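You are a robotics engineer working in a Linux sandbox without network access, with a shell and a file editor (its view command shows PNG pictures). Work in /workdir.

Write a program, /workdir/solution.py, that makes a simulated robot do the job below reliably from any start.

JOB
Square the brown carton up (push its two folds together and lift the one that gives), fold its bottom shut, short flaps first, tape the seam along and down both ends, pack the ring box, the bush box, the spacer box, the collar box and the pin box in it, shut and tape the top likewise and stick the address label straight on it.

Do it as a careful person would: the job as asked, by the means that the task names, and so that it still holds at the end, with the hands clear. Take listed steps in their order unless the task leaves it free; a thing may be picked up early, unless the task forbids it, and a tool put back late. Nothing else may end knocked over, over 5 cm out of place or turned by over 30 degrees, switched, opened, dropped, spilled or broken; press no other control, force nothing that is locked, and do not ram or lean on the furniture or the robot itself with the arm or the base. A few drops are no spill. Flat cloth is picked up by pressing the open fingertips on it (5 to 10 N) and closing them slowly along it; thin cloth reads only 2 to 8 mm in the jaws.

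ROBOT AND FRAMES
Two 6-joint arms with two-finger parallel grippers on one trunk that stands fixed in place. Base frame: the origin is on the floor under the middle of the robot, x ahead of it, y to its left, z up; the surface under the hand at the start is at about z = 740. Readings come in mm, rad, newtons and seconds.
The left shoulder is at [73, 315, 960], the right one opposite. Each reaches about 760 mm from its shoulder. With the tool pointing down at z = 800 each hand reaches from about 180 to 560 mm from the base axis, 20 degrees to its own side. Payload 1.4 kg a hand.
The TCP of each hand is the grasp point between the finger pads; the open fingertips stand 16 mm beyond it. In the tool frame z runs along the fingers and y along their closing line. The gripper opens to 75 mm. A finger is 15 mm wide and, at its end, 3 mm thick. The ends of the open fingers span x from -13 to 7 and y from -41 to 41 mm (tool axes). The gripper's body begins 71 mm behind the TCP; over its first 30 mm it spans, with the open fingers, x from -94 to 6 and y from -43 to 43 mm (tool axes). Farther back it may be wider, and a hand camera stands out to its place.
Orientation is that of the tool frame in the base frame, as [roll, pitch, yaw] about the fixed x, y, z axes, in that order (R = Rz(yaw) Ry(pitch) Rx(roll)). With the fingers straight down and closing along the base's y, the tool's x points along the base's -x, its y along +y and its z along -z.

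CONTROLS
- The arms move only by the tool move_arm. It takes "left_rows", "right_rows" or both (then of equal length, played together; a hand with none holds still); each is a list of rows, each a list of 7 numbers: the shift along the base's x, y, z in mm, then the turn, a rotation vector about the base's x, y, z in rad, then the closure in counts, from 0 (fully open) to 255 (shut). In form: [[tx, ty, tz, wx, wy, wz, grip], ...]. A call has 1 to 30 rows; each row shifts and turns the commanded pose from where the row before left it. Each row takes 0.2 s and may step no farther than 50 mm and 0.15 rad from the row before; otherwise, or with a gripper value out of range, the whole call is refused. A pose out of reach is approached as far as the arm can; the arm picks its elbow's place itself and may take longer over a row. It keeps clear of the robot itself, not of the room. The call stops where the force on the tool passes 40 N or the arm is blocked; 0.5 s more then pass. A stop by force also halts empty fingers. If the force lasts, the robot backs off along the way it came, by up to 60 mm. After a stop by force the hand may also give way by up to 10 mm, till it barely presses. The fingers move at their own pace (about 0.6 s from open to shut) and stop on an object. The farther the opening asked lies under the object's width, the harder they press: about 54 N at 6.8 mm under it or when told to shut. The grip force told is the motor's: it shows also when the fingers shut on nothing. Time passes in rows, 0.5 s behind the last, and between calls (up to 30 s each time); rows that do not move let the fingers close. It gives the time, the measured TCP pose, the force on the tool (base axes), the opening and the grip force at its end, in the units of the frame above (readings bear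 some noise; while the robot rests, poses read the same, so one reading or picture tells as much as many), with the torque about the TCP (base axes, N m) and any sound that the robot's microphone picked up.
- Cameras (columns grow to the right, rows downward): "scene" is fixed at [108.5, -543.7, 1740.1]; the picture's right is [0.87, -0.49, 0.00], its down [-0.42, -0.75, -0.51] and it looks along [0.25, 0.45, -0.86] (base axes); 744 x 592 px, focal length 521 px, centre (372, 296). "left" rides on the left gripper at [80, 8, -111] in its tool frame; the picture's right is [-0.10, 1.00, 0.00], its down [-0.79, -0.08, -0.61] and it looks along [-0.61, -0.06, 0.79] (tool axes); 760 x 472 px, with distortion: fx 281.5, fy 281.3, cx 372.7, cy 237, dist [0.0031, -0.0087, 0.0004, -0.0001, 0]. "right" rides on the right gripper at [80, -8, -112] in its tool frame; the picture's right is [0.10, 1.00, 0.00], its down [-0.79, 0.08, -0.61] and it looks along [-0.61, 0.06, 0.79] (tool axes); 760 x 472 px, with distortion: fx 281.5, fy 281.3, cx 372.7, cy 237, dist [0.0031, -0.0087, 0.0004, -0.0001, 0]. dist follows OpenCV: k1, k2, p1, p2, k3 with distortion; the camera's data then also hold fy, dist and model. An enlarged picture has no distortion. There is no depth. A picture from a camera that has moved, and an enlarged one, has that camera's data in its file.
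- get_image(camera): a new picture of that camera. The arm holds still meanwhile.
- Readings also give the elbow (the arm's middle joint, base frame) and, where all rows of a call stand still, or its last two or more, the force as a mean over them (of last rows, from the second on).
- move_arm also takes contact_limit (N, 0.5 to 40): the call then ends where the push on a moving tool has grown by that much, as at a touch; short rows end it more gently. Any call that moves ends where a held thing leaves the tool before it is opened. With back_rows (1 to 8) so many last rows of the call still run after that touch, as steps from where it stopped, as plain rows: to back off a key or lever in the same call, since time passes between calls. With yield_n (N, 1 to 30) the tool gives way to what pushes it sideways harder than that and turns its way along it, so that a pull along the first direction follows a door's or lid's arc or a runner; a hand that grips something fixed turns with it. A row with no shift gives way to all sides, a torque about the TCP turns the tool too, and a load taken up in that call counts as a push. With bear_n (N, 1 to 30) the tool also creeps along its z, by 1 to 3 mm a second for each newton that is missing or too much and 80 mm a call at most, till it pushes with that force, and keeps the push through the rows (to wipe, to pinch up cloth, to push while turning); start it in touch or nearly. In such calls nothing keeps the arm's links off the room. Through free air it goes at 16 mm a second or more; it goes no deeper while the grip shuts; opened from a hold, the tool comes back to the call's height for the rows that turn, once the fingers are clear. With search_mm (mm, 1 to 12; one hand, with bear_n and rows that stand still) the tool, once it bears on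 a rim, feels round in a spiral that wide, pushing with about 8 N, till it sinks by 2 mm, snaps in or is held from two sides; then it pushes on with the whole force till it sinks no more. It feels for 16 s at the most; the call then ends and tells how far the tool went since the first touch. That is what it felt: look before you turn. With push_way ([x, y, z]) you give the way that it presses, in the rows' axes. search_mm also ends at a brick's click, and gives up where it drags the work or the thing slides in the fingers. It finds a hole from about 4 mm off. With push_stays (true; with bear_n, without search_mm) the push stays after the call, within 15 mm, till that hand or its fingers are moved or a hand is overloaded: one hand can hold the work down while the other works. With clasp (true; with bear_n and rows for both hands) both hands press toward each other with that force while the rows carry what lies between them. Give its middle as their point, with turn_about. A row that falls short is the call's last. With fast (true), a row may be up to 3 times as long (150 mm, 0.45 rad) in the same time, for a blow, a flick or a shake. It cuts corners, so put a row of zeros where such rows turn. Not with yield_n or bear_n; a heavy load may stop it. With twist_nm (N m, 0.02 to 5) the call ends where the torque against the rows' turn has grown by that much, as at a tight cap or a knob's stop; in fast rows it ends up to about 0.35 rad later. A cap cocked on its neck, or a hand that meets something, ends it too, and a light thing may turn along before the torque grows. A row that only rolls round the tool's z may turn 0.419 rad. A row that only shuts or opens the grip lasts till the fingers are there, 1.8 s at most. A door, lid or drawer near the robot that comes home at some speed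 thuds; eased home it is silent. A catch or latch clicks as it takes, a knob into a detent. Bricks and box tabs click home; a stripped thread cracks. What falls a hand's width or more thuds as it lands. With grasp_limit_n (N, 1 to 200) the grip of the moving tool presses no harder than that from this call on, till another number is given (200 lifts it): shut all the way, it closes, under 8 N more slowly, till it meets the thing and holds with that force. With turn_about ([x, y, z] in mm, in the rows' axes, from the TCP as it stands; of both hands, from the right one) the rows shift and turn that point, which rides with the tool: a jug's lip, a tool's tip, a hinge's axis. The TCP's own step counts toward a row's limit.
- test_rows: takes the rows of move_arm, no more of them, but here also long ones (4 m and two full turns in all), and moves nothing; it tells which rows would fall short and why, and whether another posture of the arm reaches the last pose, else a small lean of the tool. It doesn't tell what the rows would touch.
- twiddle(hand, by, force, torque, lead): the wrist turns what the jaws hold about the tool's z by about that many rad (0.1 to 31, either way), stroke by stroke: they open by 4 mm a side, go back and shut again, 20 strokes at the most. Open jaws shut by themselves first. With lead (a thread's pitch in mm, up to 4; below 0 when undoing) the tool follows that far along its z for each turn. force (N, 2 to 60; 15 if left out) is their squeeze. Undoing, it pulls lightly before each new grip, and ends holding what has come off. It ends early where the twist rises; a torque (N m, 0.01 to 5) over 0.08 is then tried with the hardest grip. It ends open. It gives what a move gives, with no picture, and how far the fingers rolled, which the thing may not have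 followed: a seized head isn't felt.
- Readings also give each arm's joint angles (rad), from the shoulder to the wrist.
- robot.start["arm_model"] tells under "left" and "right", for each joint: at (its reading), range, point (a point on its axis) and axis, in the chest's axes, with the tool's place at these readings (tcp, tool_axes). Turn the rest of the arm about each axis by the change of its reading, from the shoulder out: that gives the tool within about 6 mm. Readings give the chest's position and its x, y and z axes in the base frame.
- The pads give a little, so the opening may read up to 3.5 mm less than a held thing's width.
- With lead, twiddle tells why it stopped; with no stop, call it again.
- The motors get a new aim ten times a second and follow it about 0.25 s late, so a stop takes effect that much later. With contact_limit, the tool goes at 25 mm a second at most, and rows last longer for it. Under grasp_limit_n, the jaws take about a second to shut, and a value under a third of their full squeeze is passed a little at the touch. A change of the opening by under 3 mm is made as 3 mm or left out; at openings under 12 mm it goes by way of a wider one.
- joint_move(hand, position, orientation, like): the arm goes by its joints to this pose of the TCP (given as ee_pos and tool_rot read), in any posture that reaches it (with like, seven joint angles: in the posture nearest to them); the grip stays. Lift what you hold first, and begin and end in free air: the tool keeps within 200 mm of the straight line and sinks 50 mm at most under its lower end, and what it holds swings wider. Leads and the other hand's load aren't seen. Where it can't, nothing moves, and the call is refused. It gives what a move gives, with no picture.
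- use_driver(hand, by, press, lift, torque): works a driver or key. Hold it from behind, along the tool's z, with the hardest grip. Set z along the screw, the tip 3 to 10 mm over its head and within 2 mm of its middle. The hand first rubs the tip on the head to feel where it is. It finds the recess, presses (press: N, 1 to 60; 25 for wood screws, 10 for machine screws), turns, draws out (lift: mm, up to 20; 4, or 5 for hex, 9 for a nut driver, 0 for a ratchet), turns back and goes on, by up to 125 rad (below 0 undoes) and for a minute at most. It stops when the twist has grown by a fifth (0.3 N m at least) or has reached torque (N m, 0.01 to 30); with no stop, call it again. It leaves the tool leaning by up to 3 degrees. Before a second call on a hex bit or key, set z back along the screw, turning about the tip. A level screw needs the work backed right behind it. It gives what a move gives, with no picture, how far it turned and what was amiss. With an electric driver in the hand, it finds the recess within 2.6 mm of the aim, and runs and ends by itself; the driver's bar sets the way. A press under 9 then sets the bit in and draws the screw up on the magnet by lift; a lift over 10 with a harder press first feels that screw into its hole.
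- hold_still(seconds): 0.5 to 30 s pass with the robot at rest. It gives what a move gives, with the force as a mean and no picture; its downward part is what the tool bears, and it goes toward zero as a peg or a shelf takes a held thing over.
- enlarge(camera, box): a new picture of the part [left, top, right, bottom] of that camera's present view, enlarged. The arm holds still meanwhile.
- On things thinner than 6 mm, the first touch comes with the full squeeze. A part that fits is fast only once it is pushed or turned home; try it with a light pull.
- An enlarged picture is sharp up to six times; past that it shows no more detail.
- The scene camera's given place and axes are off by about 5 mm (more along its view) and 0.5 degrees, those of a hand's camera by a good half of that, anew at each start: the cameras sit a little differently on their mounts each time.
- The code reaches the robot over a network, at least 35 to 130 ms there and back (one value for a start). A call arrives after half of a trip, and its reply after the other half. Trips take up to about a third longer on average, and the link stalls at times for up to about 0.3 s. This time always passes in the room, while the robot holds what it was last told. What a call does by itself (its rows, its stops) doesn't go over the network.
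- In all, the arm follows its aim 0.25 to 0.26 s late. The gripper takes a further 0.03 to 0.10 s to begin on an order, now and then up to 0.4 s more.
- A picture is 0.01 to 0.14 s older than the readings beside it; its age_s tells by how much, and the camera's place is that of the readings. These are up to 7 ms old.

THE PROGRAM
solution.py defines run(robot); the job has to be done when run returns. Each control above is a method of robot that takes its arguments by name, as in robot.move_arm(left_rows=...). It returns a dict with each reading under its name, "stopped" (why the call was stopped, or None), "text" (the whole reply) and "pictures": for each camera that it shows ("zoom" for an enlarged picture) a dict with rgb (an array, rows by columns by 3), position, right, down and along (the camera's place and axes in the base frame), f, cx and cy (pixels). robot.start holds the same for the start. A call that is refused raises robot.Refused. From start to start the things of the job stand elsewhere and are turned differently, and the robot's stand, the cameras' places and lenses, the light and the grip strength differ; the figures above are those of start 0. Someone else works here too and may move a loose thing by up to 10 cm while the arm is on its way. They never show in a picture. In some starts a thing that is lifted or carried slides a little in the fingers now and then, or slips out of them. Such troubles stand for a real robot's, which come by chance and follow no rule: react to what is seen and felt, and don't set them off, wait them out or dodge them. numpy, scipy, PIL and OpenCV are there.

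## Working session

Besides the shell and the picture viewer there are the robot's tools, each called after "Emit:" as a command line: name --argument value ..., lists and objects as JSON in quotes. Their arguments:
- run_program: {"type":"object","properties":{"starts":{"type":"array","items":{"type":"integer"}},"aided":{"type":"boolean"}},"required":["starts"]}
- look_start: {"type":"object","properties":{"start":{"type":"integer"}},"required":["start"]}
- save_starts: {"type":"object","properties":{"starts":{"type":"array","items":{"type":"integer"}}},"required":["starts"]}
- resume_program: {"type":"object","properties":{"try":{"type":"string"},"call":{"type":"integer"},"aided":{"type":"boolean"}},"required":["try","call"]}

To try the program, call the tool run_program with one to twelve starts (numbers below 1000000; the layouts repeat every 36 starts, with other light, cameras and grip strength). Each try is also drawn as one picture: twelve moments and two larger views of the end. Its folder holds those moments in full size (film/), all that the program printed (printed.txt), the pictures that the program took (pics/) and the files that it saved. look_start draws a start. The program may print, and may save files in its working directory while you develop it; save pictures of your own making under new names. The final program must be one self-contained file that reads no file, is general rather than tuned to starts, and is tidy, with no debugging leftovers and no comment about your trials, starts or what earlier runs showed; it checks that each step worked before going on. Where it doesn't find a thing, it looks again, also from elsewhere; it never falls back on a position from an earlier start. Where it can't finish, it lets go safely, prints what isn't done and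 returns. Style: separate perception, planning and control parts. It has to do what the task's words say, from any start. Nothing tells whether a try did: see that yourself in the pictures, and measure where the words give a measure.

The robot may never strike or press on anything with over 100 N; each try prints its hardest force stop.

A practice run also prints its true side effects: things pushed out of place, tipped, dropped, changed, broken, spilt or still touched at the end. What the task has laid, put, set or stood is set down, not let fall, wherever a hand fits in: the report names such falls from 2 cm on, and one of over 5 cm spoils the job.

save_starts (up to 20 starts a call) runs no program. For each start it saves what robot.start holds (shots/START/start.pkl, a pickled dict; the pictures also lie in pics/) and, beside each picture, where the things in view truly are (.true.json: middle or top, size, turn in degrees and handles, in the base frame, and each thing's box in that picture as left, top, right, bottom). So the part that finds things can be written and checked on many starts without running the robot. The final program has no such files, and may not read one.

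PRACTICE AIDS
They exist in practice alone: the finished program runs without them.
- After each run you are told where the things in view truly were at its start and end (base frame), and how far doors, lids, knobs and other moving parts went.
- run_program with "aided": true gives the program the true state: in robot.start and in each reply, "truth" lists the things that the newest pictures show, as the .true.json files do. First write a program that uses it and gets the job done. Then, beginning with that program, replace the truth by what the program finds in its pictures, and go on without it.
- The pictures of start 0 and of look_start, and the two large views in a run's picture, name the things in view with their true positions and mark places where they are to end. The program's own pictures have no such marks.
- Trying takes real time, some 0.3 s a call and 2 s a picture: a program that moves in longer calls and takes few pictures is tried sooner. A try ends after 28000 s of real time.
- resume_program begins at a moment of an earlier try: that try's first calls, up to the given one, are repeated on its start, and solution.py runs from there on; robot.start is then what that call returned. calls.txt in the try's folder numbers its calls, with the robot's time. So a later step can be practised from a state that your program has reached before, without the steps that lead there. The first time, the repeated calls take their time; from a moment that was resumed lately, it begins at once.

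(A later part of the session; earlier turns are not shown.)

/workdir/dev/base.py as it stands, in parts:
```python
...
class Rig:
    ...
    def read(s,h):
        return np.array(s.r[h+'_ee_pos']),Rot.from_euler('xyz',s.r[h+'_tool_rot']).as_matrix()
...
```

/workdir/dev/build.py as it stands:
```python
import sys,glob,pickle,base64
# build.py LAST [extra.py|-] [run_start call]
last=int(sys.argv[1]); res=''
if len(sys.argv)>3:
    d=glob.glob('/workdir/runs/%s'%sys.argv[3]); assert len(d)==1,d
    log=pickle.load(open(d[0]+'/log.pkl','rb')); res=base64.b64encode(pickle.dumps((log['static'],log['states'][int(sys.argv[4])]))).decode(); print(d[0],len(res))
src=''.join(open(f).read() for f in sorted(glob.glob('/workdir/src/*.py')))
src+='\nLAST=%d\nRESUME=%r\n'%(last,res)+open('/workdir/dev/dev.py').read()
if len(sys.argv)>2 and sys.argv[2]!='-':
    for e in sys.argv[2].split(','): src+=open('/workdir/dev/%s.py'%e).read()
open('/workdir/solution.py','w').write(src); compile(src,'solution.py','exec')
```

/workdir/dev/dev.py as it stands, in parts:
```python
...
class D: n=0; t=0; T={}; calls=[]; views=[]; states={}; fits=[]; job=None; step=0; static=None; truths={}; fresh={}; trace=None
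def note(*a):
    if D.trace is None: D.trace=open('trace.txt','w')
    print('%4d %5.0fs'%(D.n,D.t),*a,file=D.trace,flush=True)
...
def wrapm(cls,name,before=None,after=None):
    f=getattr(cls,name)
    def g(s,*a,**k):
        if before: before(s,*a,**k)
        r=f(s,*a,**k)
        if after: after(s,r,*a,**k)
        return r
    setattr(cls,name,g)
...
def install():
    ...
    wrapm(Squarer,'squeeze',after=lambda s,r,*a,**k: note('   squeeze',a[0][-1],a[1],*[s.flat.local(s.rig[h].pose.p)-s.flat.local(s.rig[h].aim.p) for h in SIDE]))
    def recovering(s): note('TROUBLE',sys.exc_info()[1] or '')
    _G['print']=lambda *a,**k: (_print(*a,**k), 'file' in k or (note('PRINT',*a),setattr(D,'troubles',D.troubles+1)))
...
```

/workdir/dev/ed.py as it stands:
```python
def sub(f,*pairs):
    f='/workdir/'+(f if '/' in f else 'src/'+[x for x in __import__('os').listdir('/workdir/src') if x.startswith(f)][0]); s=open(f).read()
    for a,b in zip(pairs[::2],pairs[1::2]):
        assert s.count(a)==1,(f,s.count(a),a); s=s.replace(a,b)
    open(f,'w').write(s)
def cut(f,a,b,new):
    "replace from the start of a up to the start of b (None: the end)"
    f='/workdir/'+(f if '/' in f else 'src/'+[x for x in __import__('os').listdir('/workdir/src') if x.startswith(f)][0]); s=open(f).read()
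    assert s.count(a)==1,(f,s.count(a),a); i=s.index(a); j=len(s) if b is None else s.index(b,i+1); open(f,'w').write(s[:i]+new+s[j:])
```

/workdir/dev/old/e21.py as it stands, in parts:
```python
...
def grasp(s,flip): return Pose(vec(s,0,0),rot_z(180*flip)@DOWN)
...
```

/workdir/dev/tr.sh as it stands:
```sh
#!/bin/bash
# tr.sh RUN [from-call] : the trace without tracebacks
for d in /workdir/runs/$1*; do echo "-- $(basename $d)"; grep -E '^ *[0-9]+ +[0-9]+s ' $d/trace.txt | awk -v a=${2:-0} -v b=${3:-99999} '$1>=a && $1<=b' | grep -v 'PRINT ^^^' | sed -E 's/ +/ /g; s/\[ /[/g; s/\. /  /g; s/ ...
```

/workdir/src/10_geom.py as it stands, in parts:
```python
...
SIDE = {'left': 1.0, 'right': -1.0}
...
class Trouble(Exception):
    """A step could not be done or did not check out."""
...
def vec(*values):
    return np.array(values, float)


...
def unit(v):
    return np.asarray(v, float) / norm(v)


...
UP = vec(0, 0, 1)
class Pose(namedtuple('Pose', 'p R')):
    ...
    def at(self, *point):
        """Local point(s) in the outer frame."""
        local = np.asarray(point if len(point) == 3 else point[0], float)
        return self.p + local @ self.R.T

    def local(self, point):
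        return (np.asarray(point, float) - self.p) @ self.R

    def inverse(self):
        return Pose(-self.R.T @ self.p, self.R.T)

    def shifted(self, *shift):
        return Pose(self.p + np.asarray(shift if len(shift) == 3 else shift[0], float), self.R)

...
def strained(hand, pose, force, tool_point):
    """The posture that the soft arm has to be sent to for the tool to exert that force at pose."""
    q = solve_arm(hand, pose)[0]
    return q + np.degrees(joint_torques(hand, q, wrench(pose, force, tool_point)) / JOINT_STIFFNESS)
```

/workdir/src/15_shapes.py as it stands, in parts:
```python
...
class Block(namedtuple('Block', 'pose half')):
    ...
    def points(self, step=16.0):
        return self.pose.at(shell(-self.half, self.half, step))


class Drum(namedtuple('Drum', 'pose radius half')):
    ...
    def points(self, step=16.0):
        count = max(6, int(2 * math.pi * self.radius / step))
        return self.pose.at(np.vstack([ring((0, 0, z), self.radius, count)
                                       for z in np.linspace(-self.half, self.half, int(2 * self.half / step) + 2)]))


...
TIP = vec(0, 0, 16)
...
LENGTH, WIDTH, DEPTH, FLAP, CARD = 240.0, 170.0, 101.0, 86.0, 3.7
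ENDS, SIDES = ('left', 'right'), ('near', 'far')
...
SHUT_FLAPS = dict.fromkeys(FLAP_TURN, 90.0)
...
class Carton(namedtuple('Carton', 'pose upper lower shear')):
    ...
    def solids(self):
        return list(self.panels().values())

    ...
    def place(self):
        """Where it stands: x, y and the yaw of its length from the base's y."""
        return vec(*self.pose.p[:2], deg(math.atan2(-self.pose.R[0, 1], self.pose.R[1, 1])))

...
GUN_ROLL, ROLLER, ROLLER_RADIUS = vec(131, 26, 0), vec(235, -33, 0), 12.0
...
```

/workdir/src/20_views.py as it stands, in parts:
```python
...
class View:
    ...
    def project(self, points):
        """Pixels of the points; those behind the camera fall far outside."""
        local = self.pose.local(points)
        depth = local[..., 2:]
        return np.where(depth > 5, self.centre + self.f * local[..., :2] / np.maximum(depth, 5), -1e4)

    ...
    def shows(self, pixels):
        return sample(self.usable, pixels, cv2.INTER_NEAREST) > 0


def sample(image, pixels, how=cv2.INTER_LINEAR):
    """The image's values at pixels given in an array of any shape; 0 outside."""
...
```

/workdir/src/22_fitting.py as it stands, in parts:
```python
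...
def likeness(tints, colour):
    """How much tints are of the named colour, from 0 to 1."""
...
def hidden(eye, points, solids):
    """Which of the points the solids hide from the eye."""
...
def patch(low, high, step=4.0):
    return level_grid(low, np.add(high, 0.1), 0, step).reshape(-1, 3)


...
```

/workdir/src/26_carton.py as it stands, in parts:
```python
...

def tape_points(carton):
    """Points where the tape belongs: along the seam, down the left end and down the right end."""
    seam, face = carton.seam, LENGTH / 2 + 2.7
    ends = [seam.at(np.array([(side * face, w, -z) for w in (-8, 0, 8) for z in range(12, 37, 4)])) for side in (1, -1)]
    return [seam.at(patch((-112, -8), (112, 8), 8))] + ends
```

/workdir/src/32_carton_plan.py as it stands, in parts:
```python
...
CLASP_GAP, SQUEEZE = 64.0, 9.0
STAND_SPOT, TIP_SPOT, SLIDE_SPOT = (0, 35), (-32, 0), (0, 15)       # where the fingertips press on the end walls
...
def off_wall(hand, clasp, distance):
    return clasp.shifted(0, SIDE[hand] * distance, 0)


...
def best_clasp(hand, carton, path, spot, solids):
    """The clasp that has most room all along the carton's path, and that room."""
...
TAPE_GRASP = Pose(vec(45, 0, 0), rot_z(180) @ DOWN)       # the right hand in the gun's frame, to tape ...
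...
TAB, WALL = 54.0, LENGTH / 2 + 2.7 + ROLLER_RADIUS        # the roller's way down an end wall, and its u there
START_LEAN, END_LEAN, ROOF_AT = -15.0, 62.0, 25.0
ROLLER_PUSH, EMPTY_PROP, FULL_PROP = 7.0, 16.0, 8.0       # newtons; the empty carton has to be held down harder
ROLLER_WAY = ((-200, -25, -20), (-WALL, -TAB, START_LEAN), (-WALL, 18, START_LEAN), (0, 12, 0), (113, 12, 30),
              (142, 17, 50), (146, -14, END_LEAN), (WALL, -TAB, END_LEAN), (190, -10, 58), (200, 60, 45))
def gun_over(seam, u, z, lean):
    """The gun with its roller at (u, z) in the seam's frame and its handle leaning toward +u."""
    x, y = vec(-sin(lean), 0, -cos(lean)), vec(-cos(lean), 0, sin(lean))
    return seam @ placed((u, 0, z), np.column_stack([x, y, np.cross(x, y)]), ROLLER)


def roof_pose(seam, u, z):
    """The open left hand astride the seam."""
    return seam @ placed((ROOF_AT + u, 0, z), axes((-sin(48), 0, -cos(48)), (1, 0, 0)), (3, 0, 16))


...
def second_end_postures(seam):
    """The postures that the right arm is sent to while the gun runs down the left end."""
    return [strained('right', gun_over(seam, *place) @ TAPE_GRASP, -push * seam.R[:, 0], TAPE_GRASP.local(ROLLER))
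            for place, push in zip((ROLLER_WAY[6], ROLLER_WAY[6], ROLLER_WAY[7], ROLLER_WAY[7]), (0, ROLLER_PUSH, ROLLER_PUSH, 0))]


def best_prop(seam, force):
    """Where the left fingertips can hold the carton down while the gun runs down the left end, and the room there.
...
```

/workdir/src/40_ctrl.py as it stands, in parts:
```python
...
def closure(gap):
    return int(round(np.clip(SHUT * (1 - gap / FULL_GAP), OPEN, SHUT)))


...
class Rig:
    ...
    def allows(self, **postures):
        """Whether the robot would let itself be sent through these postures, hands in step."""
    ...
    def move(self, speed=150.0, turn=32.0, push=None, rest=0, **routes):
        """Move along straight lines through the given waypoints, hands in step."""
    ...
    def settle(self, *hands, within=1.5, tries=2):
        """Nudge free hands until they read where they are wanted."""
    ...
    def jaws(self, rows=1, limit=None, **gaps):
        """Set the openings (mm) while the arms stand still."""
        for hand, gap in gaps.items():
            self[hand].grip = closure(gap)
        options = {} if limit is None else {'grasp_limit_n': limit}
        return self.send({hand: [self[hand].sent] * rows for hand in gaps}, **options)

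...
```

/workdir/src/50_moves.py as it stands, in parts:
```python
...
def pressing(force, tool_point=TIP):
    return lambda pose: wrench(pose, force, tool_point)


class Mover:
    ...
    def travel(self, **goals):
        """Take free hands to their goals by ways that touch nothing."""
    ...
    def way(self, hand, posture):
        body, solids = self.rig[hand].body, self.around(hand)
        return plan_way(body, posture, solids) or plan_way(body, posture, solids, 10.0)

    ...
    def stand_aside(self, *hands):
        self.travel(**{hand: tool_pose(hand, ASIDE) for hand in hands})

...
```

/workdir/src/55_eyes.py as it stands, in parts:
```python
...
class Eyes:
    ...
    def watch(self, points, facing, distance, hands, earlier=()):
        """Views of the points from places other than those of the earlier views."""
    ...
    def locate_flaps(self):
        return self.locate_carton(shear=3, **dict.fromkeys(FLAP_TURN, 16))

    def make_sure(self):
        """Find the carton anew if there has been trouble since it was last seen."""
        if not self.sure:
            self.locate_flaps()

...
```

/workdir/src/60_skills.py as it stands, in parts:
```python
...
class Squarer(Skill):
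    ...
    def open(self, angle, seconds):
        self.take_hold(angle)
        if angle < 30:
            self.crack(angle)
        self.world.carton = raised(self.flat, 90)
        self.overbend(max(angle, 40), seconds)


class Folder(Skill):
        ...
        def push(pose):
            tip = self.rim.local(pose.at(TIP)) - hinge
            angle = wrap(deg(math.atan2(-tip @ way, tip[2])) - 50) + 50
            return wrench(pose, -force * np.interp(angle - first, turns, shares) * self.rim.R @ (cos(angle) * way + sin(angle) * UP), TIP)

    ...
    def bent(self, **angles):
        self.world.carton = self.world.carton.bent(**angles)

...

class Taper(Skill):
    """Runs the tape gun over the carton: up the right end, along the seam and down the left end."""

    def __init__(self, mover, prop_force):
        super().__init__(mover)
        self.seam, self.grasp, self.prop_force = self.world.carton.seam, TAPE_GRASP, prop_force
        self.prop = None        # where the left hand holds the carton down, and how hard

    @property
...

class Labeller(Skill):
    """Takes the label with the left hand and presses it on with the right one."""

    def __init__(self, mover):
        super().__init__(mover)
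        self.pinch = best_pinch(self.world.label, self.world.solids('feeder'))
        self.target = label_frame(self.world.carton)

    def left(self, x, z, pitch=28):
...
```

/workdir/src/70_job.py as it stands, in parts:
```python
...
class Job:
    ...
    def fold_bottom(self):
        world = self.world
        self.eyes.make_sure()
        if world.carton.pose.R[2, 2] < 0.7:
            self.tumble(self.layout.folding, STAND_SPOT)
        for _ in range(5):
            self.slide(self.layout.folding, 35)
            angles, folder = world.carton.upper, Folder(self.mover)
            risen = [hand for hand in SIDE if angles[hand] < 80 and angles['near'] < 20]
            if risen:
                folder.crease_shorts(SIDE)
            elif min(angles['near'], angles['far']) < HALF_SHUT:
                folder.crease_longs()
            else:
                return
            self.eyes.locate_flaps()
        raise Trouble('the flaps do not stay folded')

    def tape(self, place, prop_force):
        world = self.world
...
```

```bash
cd /workdir; cat > /tmp/e.py <<'E'
exec(open('/workdir/dev/ed.py').read())
cut('26','def tape_points(carton):',None,'''def tape_places(carton):
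    """Where the tape belongs, as points and the way they face: down the left end, down the right end and along the seam."""
    seam, face = carton.seam, LENGTH / 2 + 2.7
    return [(seam.at(np.array([(side * face, w, -z) for w in (-8, 0, 8) for z in range(12, 37, 4)])), side * seam.R[:, 0])
            for side in SIDE.values()] + [(seam.at(patch((-112, -8), (112, 8), 8)), UP)]


def share_of(colour, views, points, facing):
    """How much of a face the best view of it shows in a colour; None if no view shows it well."""
    options = []
    for view in views:
        pixels = view.project(points)
        shown = view.shows(pixels) & ~hidden(view.pose.p, points, view.arms)
        squareness = unit(view.pose.p - points.mean(axis=0)) @ facing
        if shown.mean() > 0.7 and squareness > 0.35:
            options.append((squareness * shown.mean(), likeness(sample(view.tints, pixels[shown]), colour).mean()))
    return max(options)[1] if options else None
''')
sub('55','''    def make_sure(self):''','''    def shows(self, colour, points, facing, hand, views):
        """How much of a face has the colour; where the views do not show it, the hand looks at it."""
        more = []
        while share_of(colour, views + more, points, facing) is None and len(more) < 3:
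            more += self.watch(points, facing, 280, [hand], more)
        return share_of(colour, views + more, points, facing) or 0.0

    def taped(self):
        """Whether tape lies all along the seam and down both ends."""
        views = self.locate_flaps()
        return all(self.shows('tape', points, facing, hand, views) > least for (points, facing), hand, least
                   in zip(tape_places(self.world.carton), ('left', 'right', 'right'), (0.7, 0.7, 0.9)))

    def make_sure(self):''')
sub('70',"""        self.eyes.locate_flaps()
        if min(world.carton.upper[name] for name in SIDES) < 82:
            raise Trouble('the tape does not hold the flaps')
""","""        if not self.eyes.taped():
            raise Trouble('the tape is not whole')
""")
cut('60','class Taper(Skill):','class Labeller(','''Prop = namedtuple('Prop', 'pose down back')     # the left hand's pose, its press from above and its share of the roller's push


class Taper(Skill):
    """Runs the tape gun up the right end, along the seam and down the left end, while the left hand holds the carton."""

    def __init__(self, mover, prop_force):
        super().__init__(mover)
        self.seam, self.grasp, self.prop_force = self.world.carton.seam, TAPE_GRASP, prop_force
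        self.prop = None

    @property
    def roller(self):
        return self.seam.local((self.rig['right'].pose @ self.grasp.inverse()).at(ROLLER))

    def hand(self, u, z, lean):
        return gun_over(self.seam, u, z, lean) @ self.grasp

    def roll(self, *places, push=(0, 0), speed=35, rest=0):
        """Move the roller through places (u, z, lean), pushing along u and z."""
        routes = {'right': [self.hand(*place) for place in places]}
        pushes = {'right': pressing(self.seam.R @ vec(push[0], 0, push[1]), self.grasp.local(ROLLER))}
        if self.prop:
            routes['left'], pushes['left'] = self.prop.pose, pressing(self.seam.R @ vec(-self.prop.back * push[0], 0, -self.prop.down))
        self.mover.move(speed, push=pushes, rest=rest, **routes)

    def anchor(self, axis, expected):
        """Shift the seam's frame to where the roller feels the carton."""
        self.seam = self.seam.shifted(self.seam.R[:, axis] * (self.roller[axis] - expected))

    def press_on(self, place, way):
        """Press the roller on by degrees, so that it finds the carton gently."""
        for share in (0.35, 0.65, 1.0):
            self.roll(place, push=share * ROLLER_PUSH * vec(*way), rest=1)
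            if way[0] and share < 1:
                self.anchor(0, place[0])

    def let_go(self, *line):
        self.prop = None
        self.mover.move(70, left=line)

    def first_end(self):
        carton = self.world.carton
        clasp, _ = best_clasp('left', carton, [carton.pose], SLIDE_SPOT, self.world.solids('carton'))
        away, close, on = (carton.pose @ off_wall('left', clasp, distance) for distance in (28, 7, 0))
        self.rig.jaws(left=CLASP_GAP)
        self.mover.travel(right=self.hand(*ROLLER_WAY[0]), left=away)
        self.mover.move(70, right=self.hand(-155, -TAB, START_LEAN), left=close)
        self.rig.settle(*SIDE)
        self.prop = Prop(on, 0, 0.9)
        self.press_on((-WALL, -TAB, START_LEAN), (1, 0))
        self.roll((-WALL, -10, START_LEAN), push=(ROLLER_PUSH, 0))
        self.anchor(0, -WALL)
        self.roll((-WALL - 3, -10, START_LEAN))
        self.let_go(away)

    def hold_flaps(self):
        self.rig.jaws(left=72)
        self.mover.travel(left=roof_pose(self.seam, 10, 95))
        self.mover.move(80, left=roof_pose(self.seam, 0, 68))
        self.rig.settle('left')
        for z, force, gap in ((27, 5, 72), (6, 9, 60), (1, 12, 36)):
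            self.rig['left'].grip = closure(gap)
            self.mover.move(50, push={'left': pressing(-force * UP)}, rest=1, left=roof_pose(self.seam, 0, z))
        self.prop = Prop(self.rig['left'].aim, 12, 0)
        self.world.carton = self.world.carton.bent(**SHUT_FLAPS)

    def along_seam(self):
        self.roll((-WALL, 18, START_LEAN), (-98, 20, START_LEAN), speed=50)
        self.press_on((-100, 12, -12), (0, -1))
        self.roll((-40, 12, -10), push=(0.5, -ROLLER_PUSH))
        self.let_go(roof_pose(self.seam, 6, 12), roof_pose(self.seam, 40, 45))
        self.rig['left'].grip = closure(10)
        self.mover.stand_aside('left')
        self.roll((0, 12, 0), (60, 12, 15), (113, 12, 30), push=(0.5, -ROLLER_PUSH), speed=45)
        self.anchor(2, 12)

    def second_end(self):
        self.roll((115, 18, 30), (142, 17, 50), (146, -14, END_LEAN), speed=45)
        self.rig.settle('right')
        pose, _ = best_prop(self.seam, self.prop_force)
        self.mover.travel(left=pose.shifted(0, 0, 25))
        allowed = (force for force in self.prop_force * vec(1, 0.75, 0.5)
                   if self.rig.allows(left=[strained('left', pose.shifted(0, 0, -12), -force * UP, TIP)] * 4,
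                                      right=second_end_postures(self.seam)))
        self.prop = Prop(pose, next(allowed, 3), 0)
        self.roll((138, -14, END_LEAN), rest=1)
        self.press_on((WALL, -14, END_LEAN), (-1, 0))
        self.roll((WALL, -TAB, END_LEAN), push=(-ROLLER_PUSH, 0))
        self.roll((WALL + 6, -TAB, END_LEAN))
        self.let_go(pose.shifted(0, 0, 30))
        self.mover.stand_aside('left')
        self.roll(*ROLLER_WAY[-2:], speed=80)

    def tape(self):
        self.first_end()
        self.hold_flaps()
        self.along_seam()
        self.second_end()


''')
sub('/workdir/dev/dev.py'[9:],"    def recovering(s)","    wrapm(Eyes,'shows',after=lambda s,r,c,*a: note('   shows',c,'%.2f'%r))\n    def recovering(s)")
E
python3 /tmp/e.py; python3 dev/build.py 14 m0 074_start1 258
```

```text
/workdir/runs/074_start1 105284
```

Emit:
resume_program --try "074_start1" --call 258 --aided true

```text
start 1: the program ran to its end; ended at 624 s after 83 calls; force stops 0; side effects: order gun is still touched; order carton front bottom is still touched; picture: runs/076_start1/film.png
truly, at the start (base frame, mm): brown carton middle [441.0, 65.0, 742.0], turned -90.0 degrees; ring box middle [463.0, 315.0, 760.0], turned 2.0 degrees; brown carton inside top [397.0, 65.0, 828.0], turned -90.0 degrees; bush box middle [372.0, 427.0, 757.0], turned 162.0 degrees; spacer box middle [546.0, 300.0, 755.0], turned 70.0 degrees; collar box middle [467.0, 410.0, 756.0], turned 5.0 degrees; pin box middle [531.0, -488.0, 754.0], turned 36.0 degrees; address label middle [664.0, 286.0, 815.0], turned -88.0 degrees; brown carton back bottom flap middle [347.0, -105.0, 752.0], turned to 0.0 degrees (shut 90.0, open 0.0); brown carton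 front bottom flap middle [347.0, 65.0, 742.0], turned to 0.0 degrees (shut 90.0, open 0.0); brown carton right bottom flap middle [350.0, -140.0, 745.0], turned to -0.0 degrees (shut 90.0, open 0.0); brown carton left bottom flap middle [352.0, 100.0, 749.0], turned to 0.0 degrees (shut 90.0, open 0.0); brown carton back wall middle [440.0, -105.0, 752.0], turned to 178.0 degrees (shut 90.0, open 0.0); brown carton left wall middle [441.0, 100.0, 749.0], turned to 2.0 degrees (shut 90.0, open 0.0); brown carton back top flap middle [534.0, -106.0, 752.0], turned to 0.0 degrees (shut 90.0, open 0.0); brown carton front top flap middle [535.0, 64.0, 742.0], turned to 0.0 degrees (shut 90.0, open 0.0)
truly, at the end (base frame, mm): brown carton middle [434.0, -474.0, 873.0], turned -56.0 degrees; ring box middle [376.0, 533.0, 760.0], turned 1.0 degrees; brown carton inside top [506.0, -427.0, 920.0], turned -56.0 degrees; bush box middle [372.0, 427.0, 757.0], turned 162.0 degrees; spacer box middle [546.0, 300.0, 755.0], turned 70.0 degrees; collar box middle [467.0, 410.0, 756.0], turned 5.0 degrees; pin box middle [460.0, -526.0, 754.0], turned 26.0 degrees; address label middle [664.0, 286.0, 815.0], turned -88.0 degrees; brown carton right bottom flap middle [553.0, -494.0, 919.0], turned to 93.6 degrees (shut 90.0, open 0.0); brown carton back bottom flap middle [546.0, -408.0, 927.0], turned to 90.4 degrees (shut 90.0, open 0.0); red tape gun middle [574.0, -520.0, 972.0], turned -83.0 degrees; brown carton front bottom flap middle [454.0, -462.0, 960.0], turned to 35.5 degrees (shut 90.0, open 0.0); brown carton right wall middle [576.0, -530.0, 874.0], turned to 87.7 degrees (shut 90.0, open 0.0); brown carton back wall middle [582.0, -383.0, 877.0], turned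 to 92.3 degrees (shut 90.0, open 0.0); brown carton left bottom flap middle [463.0, -365.0, 920.0], turned to 93.1 degrees (shut 90.0, open 0.0); brown carton back top flap middle [585.0, -380.0, 784.0], turned to -2.7 degrees (shut 90.0, open 0.0)
truly, parts that move: brown carton back bottom flap turns from 90 (shut) to 0 (open) degrees: 0 at the start, 0 to 90.5 on the way, 90.4 at the end; brown carton front bottom flap turns from 90 (shut) to 0 (open) degrees: 0 at the start, 0 to 90.4 on the way, 35.5 at the end; brown carton right bottom flap turns from 90 (shut) to 0 (open) degrees: -0 at the start, -0 to 94.1 on the way, 93.6 at the end; brown carton left bottom flap turns from 90 (shut) to 0 (open) degrees: 0 at the start, 0 to 94.1 on the way, 93.1 at the end; brown carton back wall turns from 90 (shut) to 0 (open) degrees: 178 at the start, 88.9 to 178 on the way, 92.3 at the end; brown carton left wall turns from 90 (shut) to 0 (open) degrees: 2 at the start, 2 to 91.1 on the way, 87.7 at the end; brown carton back top flap turns from 90 (shut) to 0 (open) degrees: 0 at the start, -2.7 to 0.2 on the way, -2.7 at the end; brown carton front top flap turns from 90 (shut) to 0 (open) degrees: 0 at the start, 0 to 0.4 on the way, 0.4 at the end
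tape the bottom: stopped in row 25 (right hand): the arm was blocked (hand on something outside); the commanded pose is now the measured one
line 2127, in recover
    self.rig.home(hand)
    ~~~~~~~~~~~~~^^^^^^
  File "solution.py", line 2032, in home
    self.call('joint_move', hand=hand, position=[float(v) for v in sent.p],
    ~~~~~~~~~^^^^^^^^^^^^^^^^^^^^^^^^^^^^^^^^^^^^^^^^^^^^^^^^^^^^^^^^^^^^^^
              orientation=[float(v) for v in Rotation.from_matrix(sent.R).as_euler('xyz')],
              ^^^^^^^^^^^^^^^^^^^^^^^^^^^^^^^^^^^^^^^^^^^^^^^^^^^^^^^^^^^^^^^^^^^^^^^^^^^^^
              like=[float(v) for v in np.radians(np.insert(q, 2, 0.0))])
              ^^^^^^^^^^^^^^^^^^^^^^^^^^^^^^^^^^^^^^^^^^^^^^^^^^^^^^^^^^
  File "solution.py", line 3056, in g
    if after: after(s,r,*a,**k)
              ~~~~~^^^^^^^^^^^^
  File "solution.py", line 3068, in called
    if D.t-D.t0>CAP or D.troubles>MAXT: raise RuntimeError('dev cap')
                                        ^^^^^^^^^^^^^^^^^^^^^^^^^^^^^
RuntimeError: dev cap
```

```bash
cd /workdir; dev/tr.sh 076 270
```

```text
-- 076_start1
 273 476s red tape gun [407.9 -426.1 769 ] -88 err [4 3.2 0 ] 2.2 tilt 0
 273 476s > pick right lean 0 gap 50 [407.9 -426.1 769 ]/-88 4.0 [425.9 -525.6 769 ]
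 278 485s gap 21.8
 278 485s > put right lean 0 gap 50 [410 -420 769.]/-90
 289 506s red tape gun [408 -418.1 769 ] -89 err [3.5 3.1 0 ] 2.9 tilt 0
 289 506s > pick right lean 0 gap 50 [408 -418.1 769 ]/-89 4.0 [425.4 -517.7 769 ]
 295 518s gap 21.8
 295 518s > first_end
 302 534s roll (-134.7, -54.0, -15.0) [2.4 0 ] [-137.9 -0.6 -57.9]
 303 535s roll (-134.7, -54.0, -15.0) [4.5 0 ] [-133.3 -0.8 -57 ]
 304 536s roll (-134.7, -54.0, -15.0) [7 0.] [-133 -1.4 -56.5]
 305 538s roll (-134.7, -10, -15.0) (7.0, 0) [-132.4 1.6 -20.6]
 306 540s roll (-137.7, -10, -15.0) [-136.6 2.2 -16.2]
 307 541s > hold_flaps
 315 554s > along_seam
 316 557s roll (-98, 20, -15.0) [-99.5 -0.9 14 ]
 317 558s roll (-100, 12, -12) [0 -2.4] [-100.3 -0.4 11 ]
 318 559s roll (-100, 12, -12) [0 -4.5] [-100.3 -0.5 10.9]
 319 560s roll (-100, 12, -12) [0 -7.] [-100.9 -0.3 10.7]
 320 563s roll (-40, 12, -10) (0.5, -7.0) [-46.8 -1.5 10.8]
 324 577s roll (113, 12, 30) (0.5, -7.0) [112.9 -1.2 10.4]
 324 577s > second_end
 325 582s roll (146, -14, 62.0) [145.3 -0.8 -20.2]
 330 596s test every row is in reach
 331 598s roll (138, -14, 62.0) [136 0.1 -18 ]
 332 599s roll (134.7, -14, 62.0) [-2.4 0 ] [132.7 -0 -19.7]
 333 600s roll (134.7, -14, 62.0) [-4.5 0 ] [132.3 0.2 -19.3]
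 334 602s roll (134.7, -14, 62.0) [-7 0.] [126.4 2.7 -17.4]
 335 604s roll (134.7, -54.0, 62.0) (-7.0, 0) [125.6 5.5 -59.1]
 336 605s roll (140.7, -54.0, 62.0) [135.6 5.6 -58.9]
 339 616s roll (200, 60, 45) [200.9 0 55.2]
 339 616s > put right lean 0 gap 50 [410 -420 769.]/-90
 340 623s !! stopped stopped in row 25 (right hand): the arm was blocked (hand on something outside); the commanded pose is now the measured one ('left', array([1.1, 0.7, -0.2]), array([1 , -3 , -1.1]
 340 623s PRINT tape the bottom: stopped in row 25 (right hand): the arm was blocked (hand on something outside); the commanded pose is now the measured one
 340 623s > recover
 341 624s PRINT line 2127, in recover
```

View /workdir/runs/076_start1/film.png

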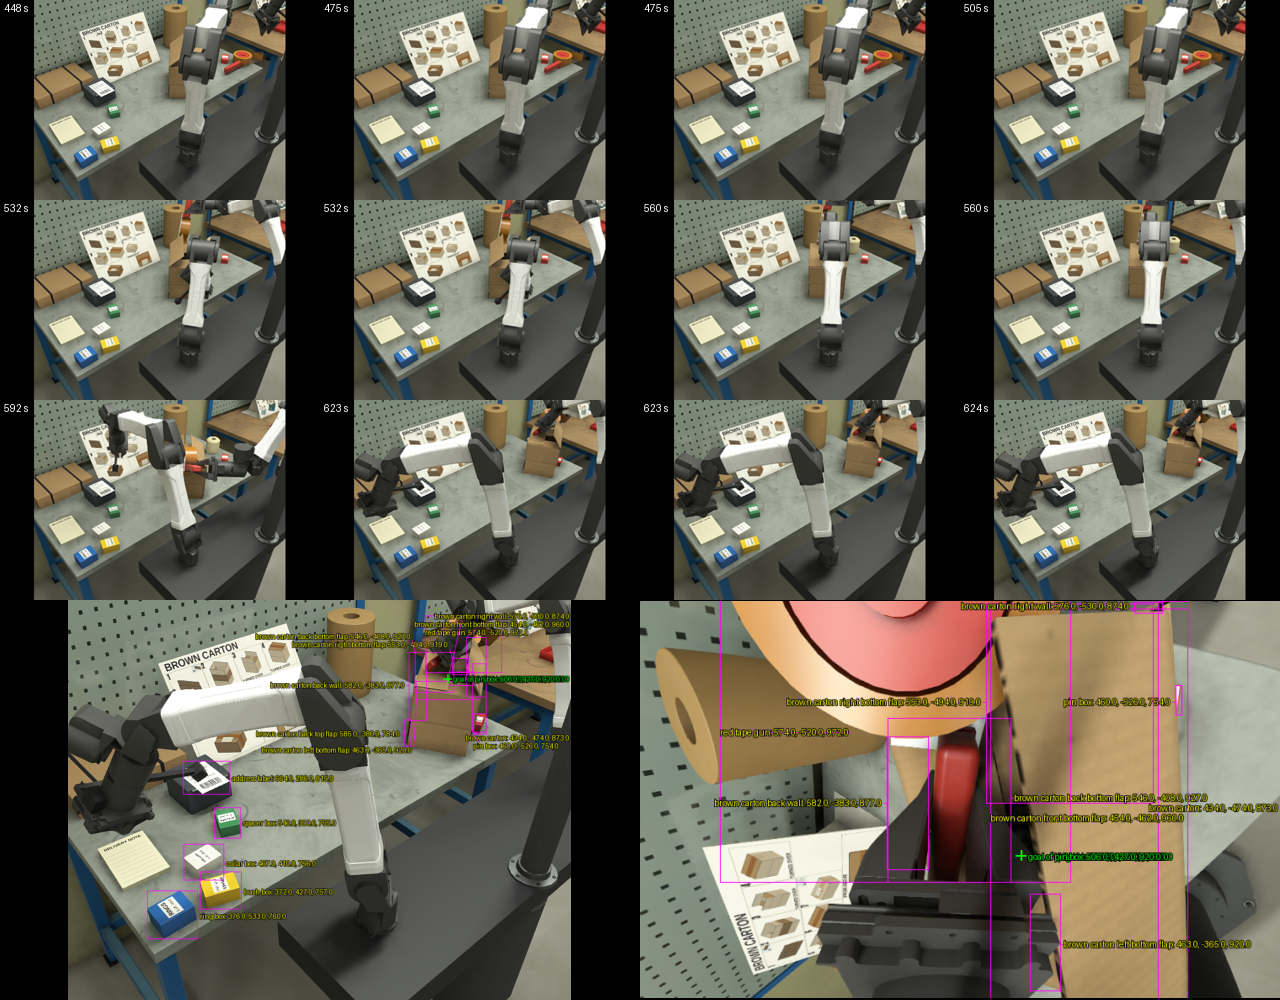

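```bash
cd /workdir && wc -l src/*.py && dev/tr.sh 076_start1 258 340 | cut -c1-220
```

```text
   205 src/10_geom.py
   248 src/15_shapes.py
   182 src/20_views.py
   214 src/22_fitting.py
   143 src/24_things.py
   123 src/26_carton.py
    30 src/28_world.py
   143 src/30_plan.py
   275 src/32_carton_plan.py
   217 src/34_table_plan.py
   259 src/40_ctrl.py
   116 src/50_moves.py
   162 src/55_eyes.py
   389 src/60_skills.py
   304 src/70_job.py
  3010 total
-- 076_start1
 258 0s == 4 tape the bottom
 263 461s red tape gun [392.6 -430 769 ] -82 err [-1 2.2 0 ] 8.7 tilt 0
 268 469s red tape gun [409.4 -430 769 ] -90 err [2.9 -1.2 0 ] 0.6 tilt 0
 273 476s red tape gun [407.9 -426.1 769 ] -88 err [4 3.2 0 ] 2.2 tilt 0
 273 476s > pick right lean 0 gap 50 [407.9 -426.1 769 ]/-88 4.0 [425.9 -525.6 769 ]
 278 485s gap 21.8
 278 485s > put right lean 0 gap 50 [410 -420 769.]/-90
 289 506s red tape gun [408 -418.1 769 ] -89 err [3.5 3.1 0 ] 2.9 tilt 0
 289 506s > pick right lean 0 gap 50 [408 -418.1 769 ]/-89 4.0 [425.4 -517.7 769 ]
 295 518s gap 21.8
 295 518s > first_end
 302 534s roll (-134.7, -54.0, -15.0) [2.4 0 ] [-137.9 -0.6 -57.9]
 303 535s roll (-134.7, -54.0, -15.0) [4.5 0 ] [-133.3 -0.8 -57 ]
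 304 536s roll (-134.7, -54.0, -15.0) [7 0.] [-133 -1.4 -56.5]
 305 538s roll (-134.7, -10, -15.0) (7.0, 0) [-132.4 1.6 -20.6]
 306 540s roll (-137.7, -10, -15.0) [-136.6 2.2 -16.2]
 307 541s > hold_flaps
 315 554s > along_seam
 316 557s roll (-98, 20, -15.0) [-99.5 -0.9 14 ]
 317 558s roll (-100, 12, -12) [0 -2.4] [-100.3 -0.4 11 ]
 318 559s roll (-100, 12, -12) [0 -4.5] [-100.3 -0.5 10.9]
 319 560s roll (-100, 12, -12) [0 -7.] [-100.9 -0.3 10.7]
 320 563s roll (-40, 12, -10) (0.5, -7.0) [-46.8 -1.5 10.8]
 324 577s roll (113, 12, 30) (0.5, -7.0) [112.9 -1.2 10.4]
 324 577s > second_end
 325 582s roll (146, -14, 62.0) [145.3 -0.8 -20.2]
 330 596s test every row is in reach
 331 598s roll (138, -14, 62.0) [136 0.1 -18 ]
 332 599s roll (134.7, -14, 62.0) [-2.4 0 ] [132.7 -0 -19.7]
 333 600s roll (134.7, -14, 62.0) [-4.5 0 ] [132.3 0.2 -19.3]
 334 602s roll (134.7, -14, 62.0) [-7 0.] [126.4 2.7 -17.4]
 335 604s roll (134.7, -54.0, 62.0) (-7.0, 0) [125.6 5.5 -59.1]
 336 605s roll (140.7, -54.0, 62.0) [135.6 5.6 -58.9]
 339 616s roll (200, 60, 45) [200.9 0 55.2]
 339 616s > put right lean 0 gap 50 [410 -420 769.]/-90
 340 623s !! stopped stopped in row 25 (right hand): the arm was blocked (hand on something outside); the commanded pose is now the measured one ('left', array([1.1, 0.7, -0.2]), array([1 , -3 , -1.1]
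 340 623s PRINT tape the bottom: stopped in row 25 (right hand): the arm was blocked (hand on something outside); the commanded pose is now the measured one
 340 623s > recover
```

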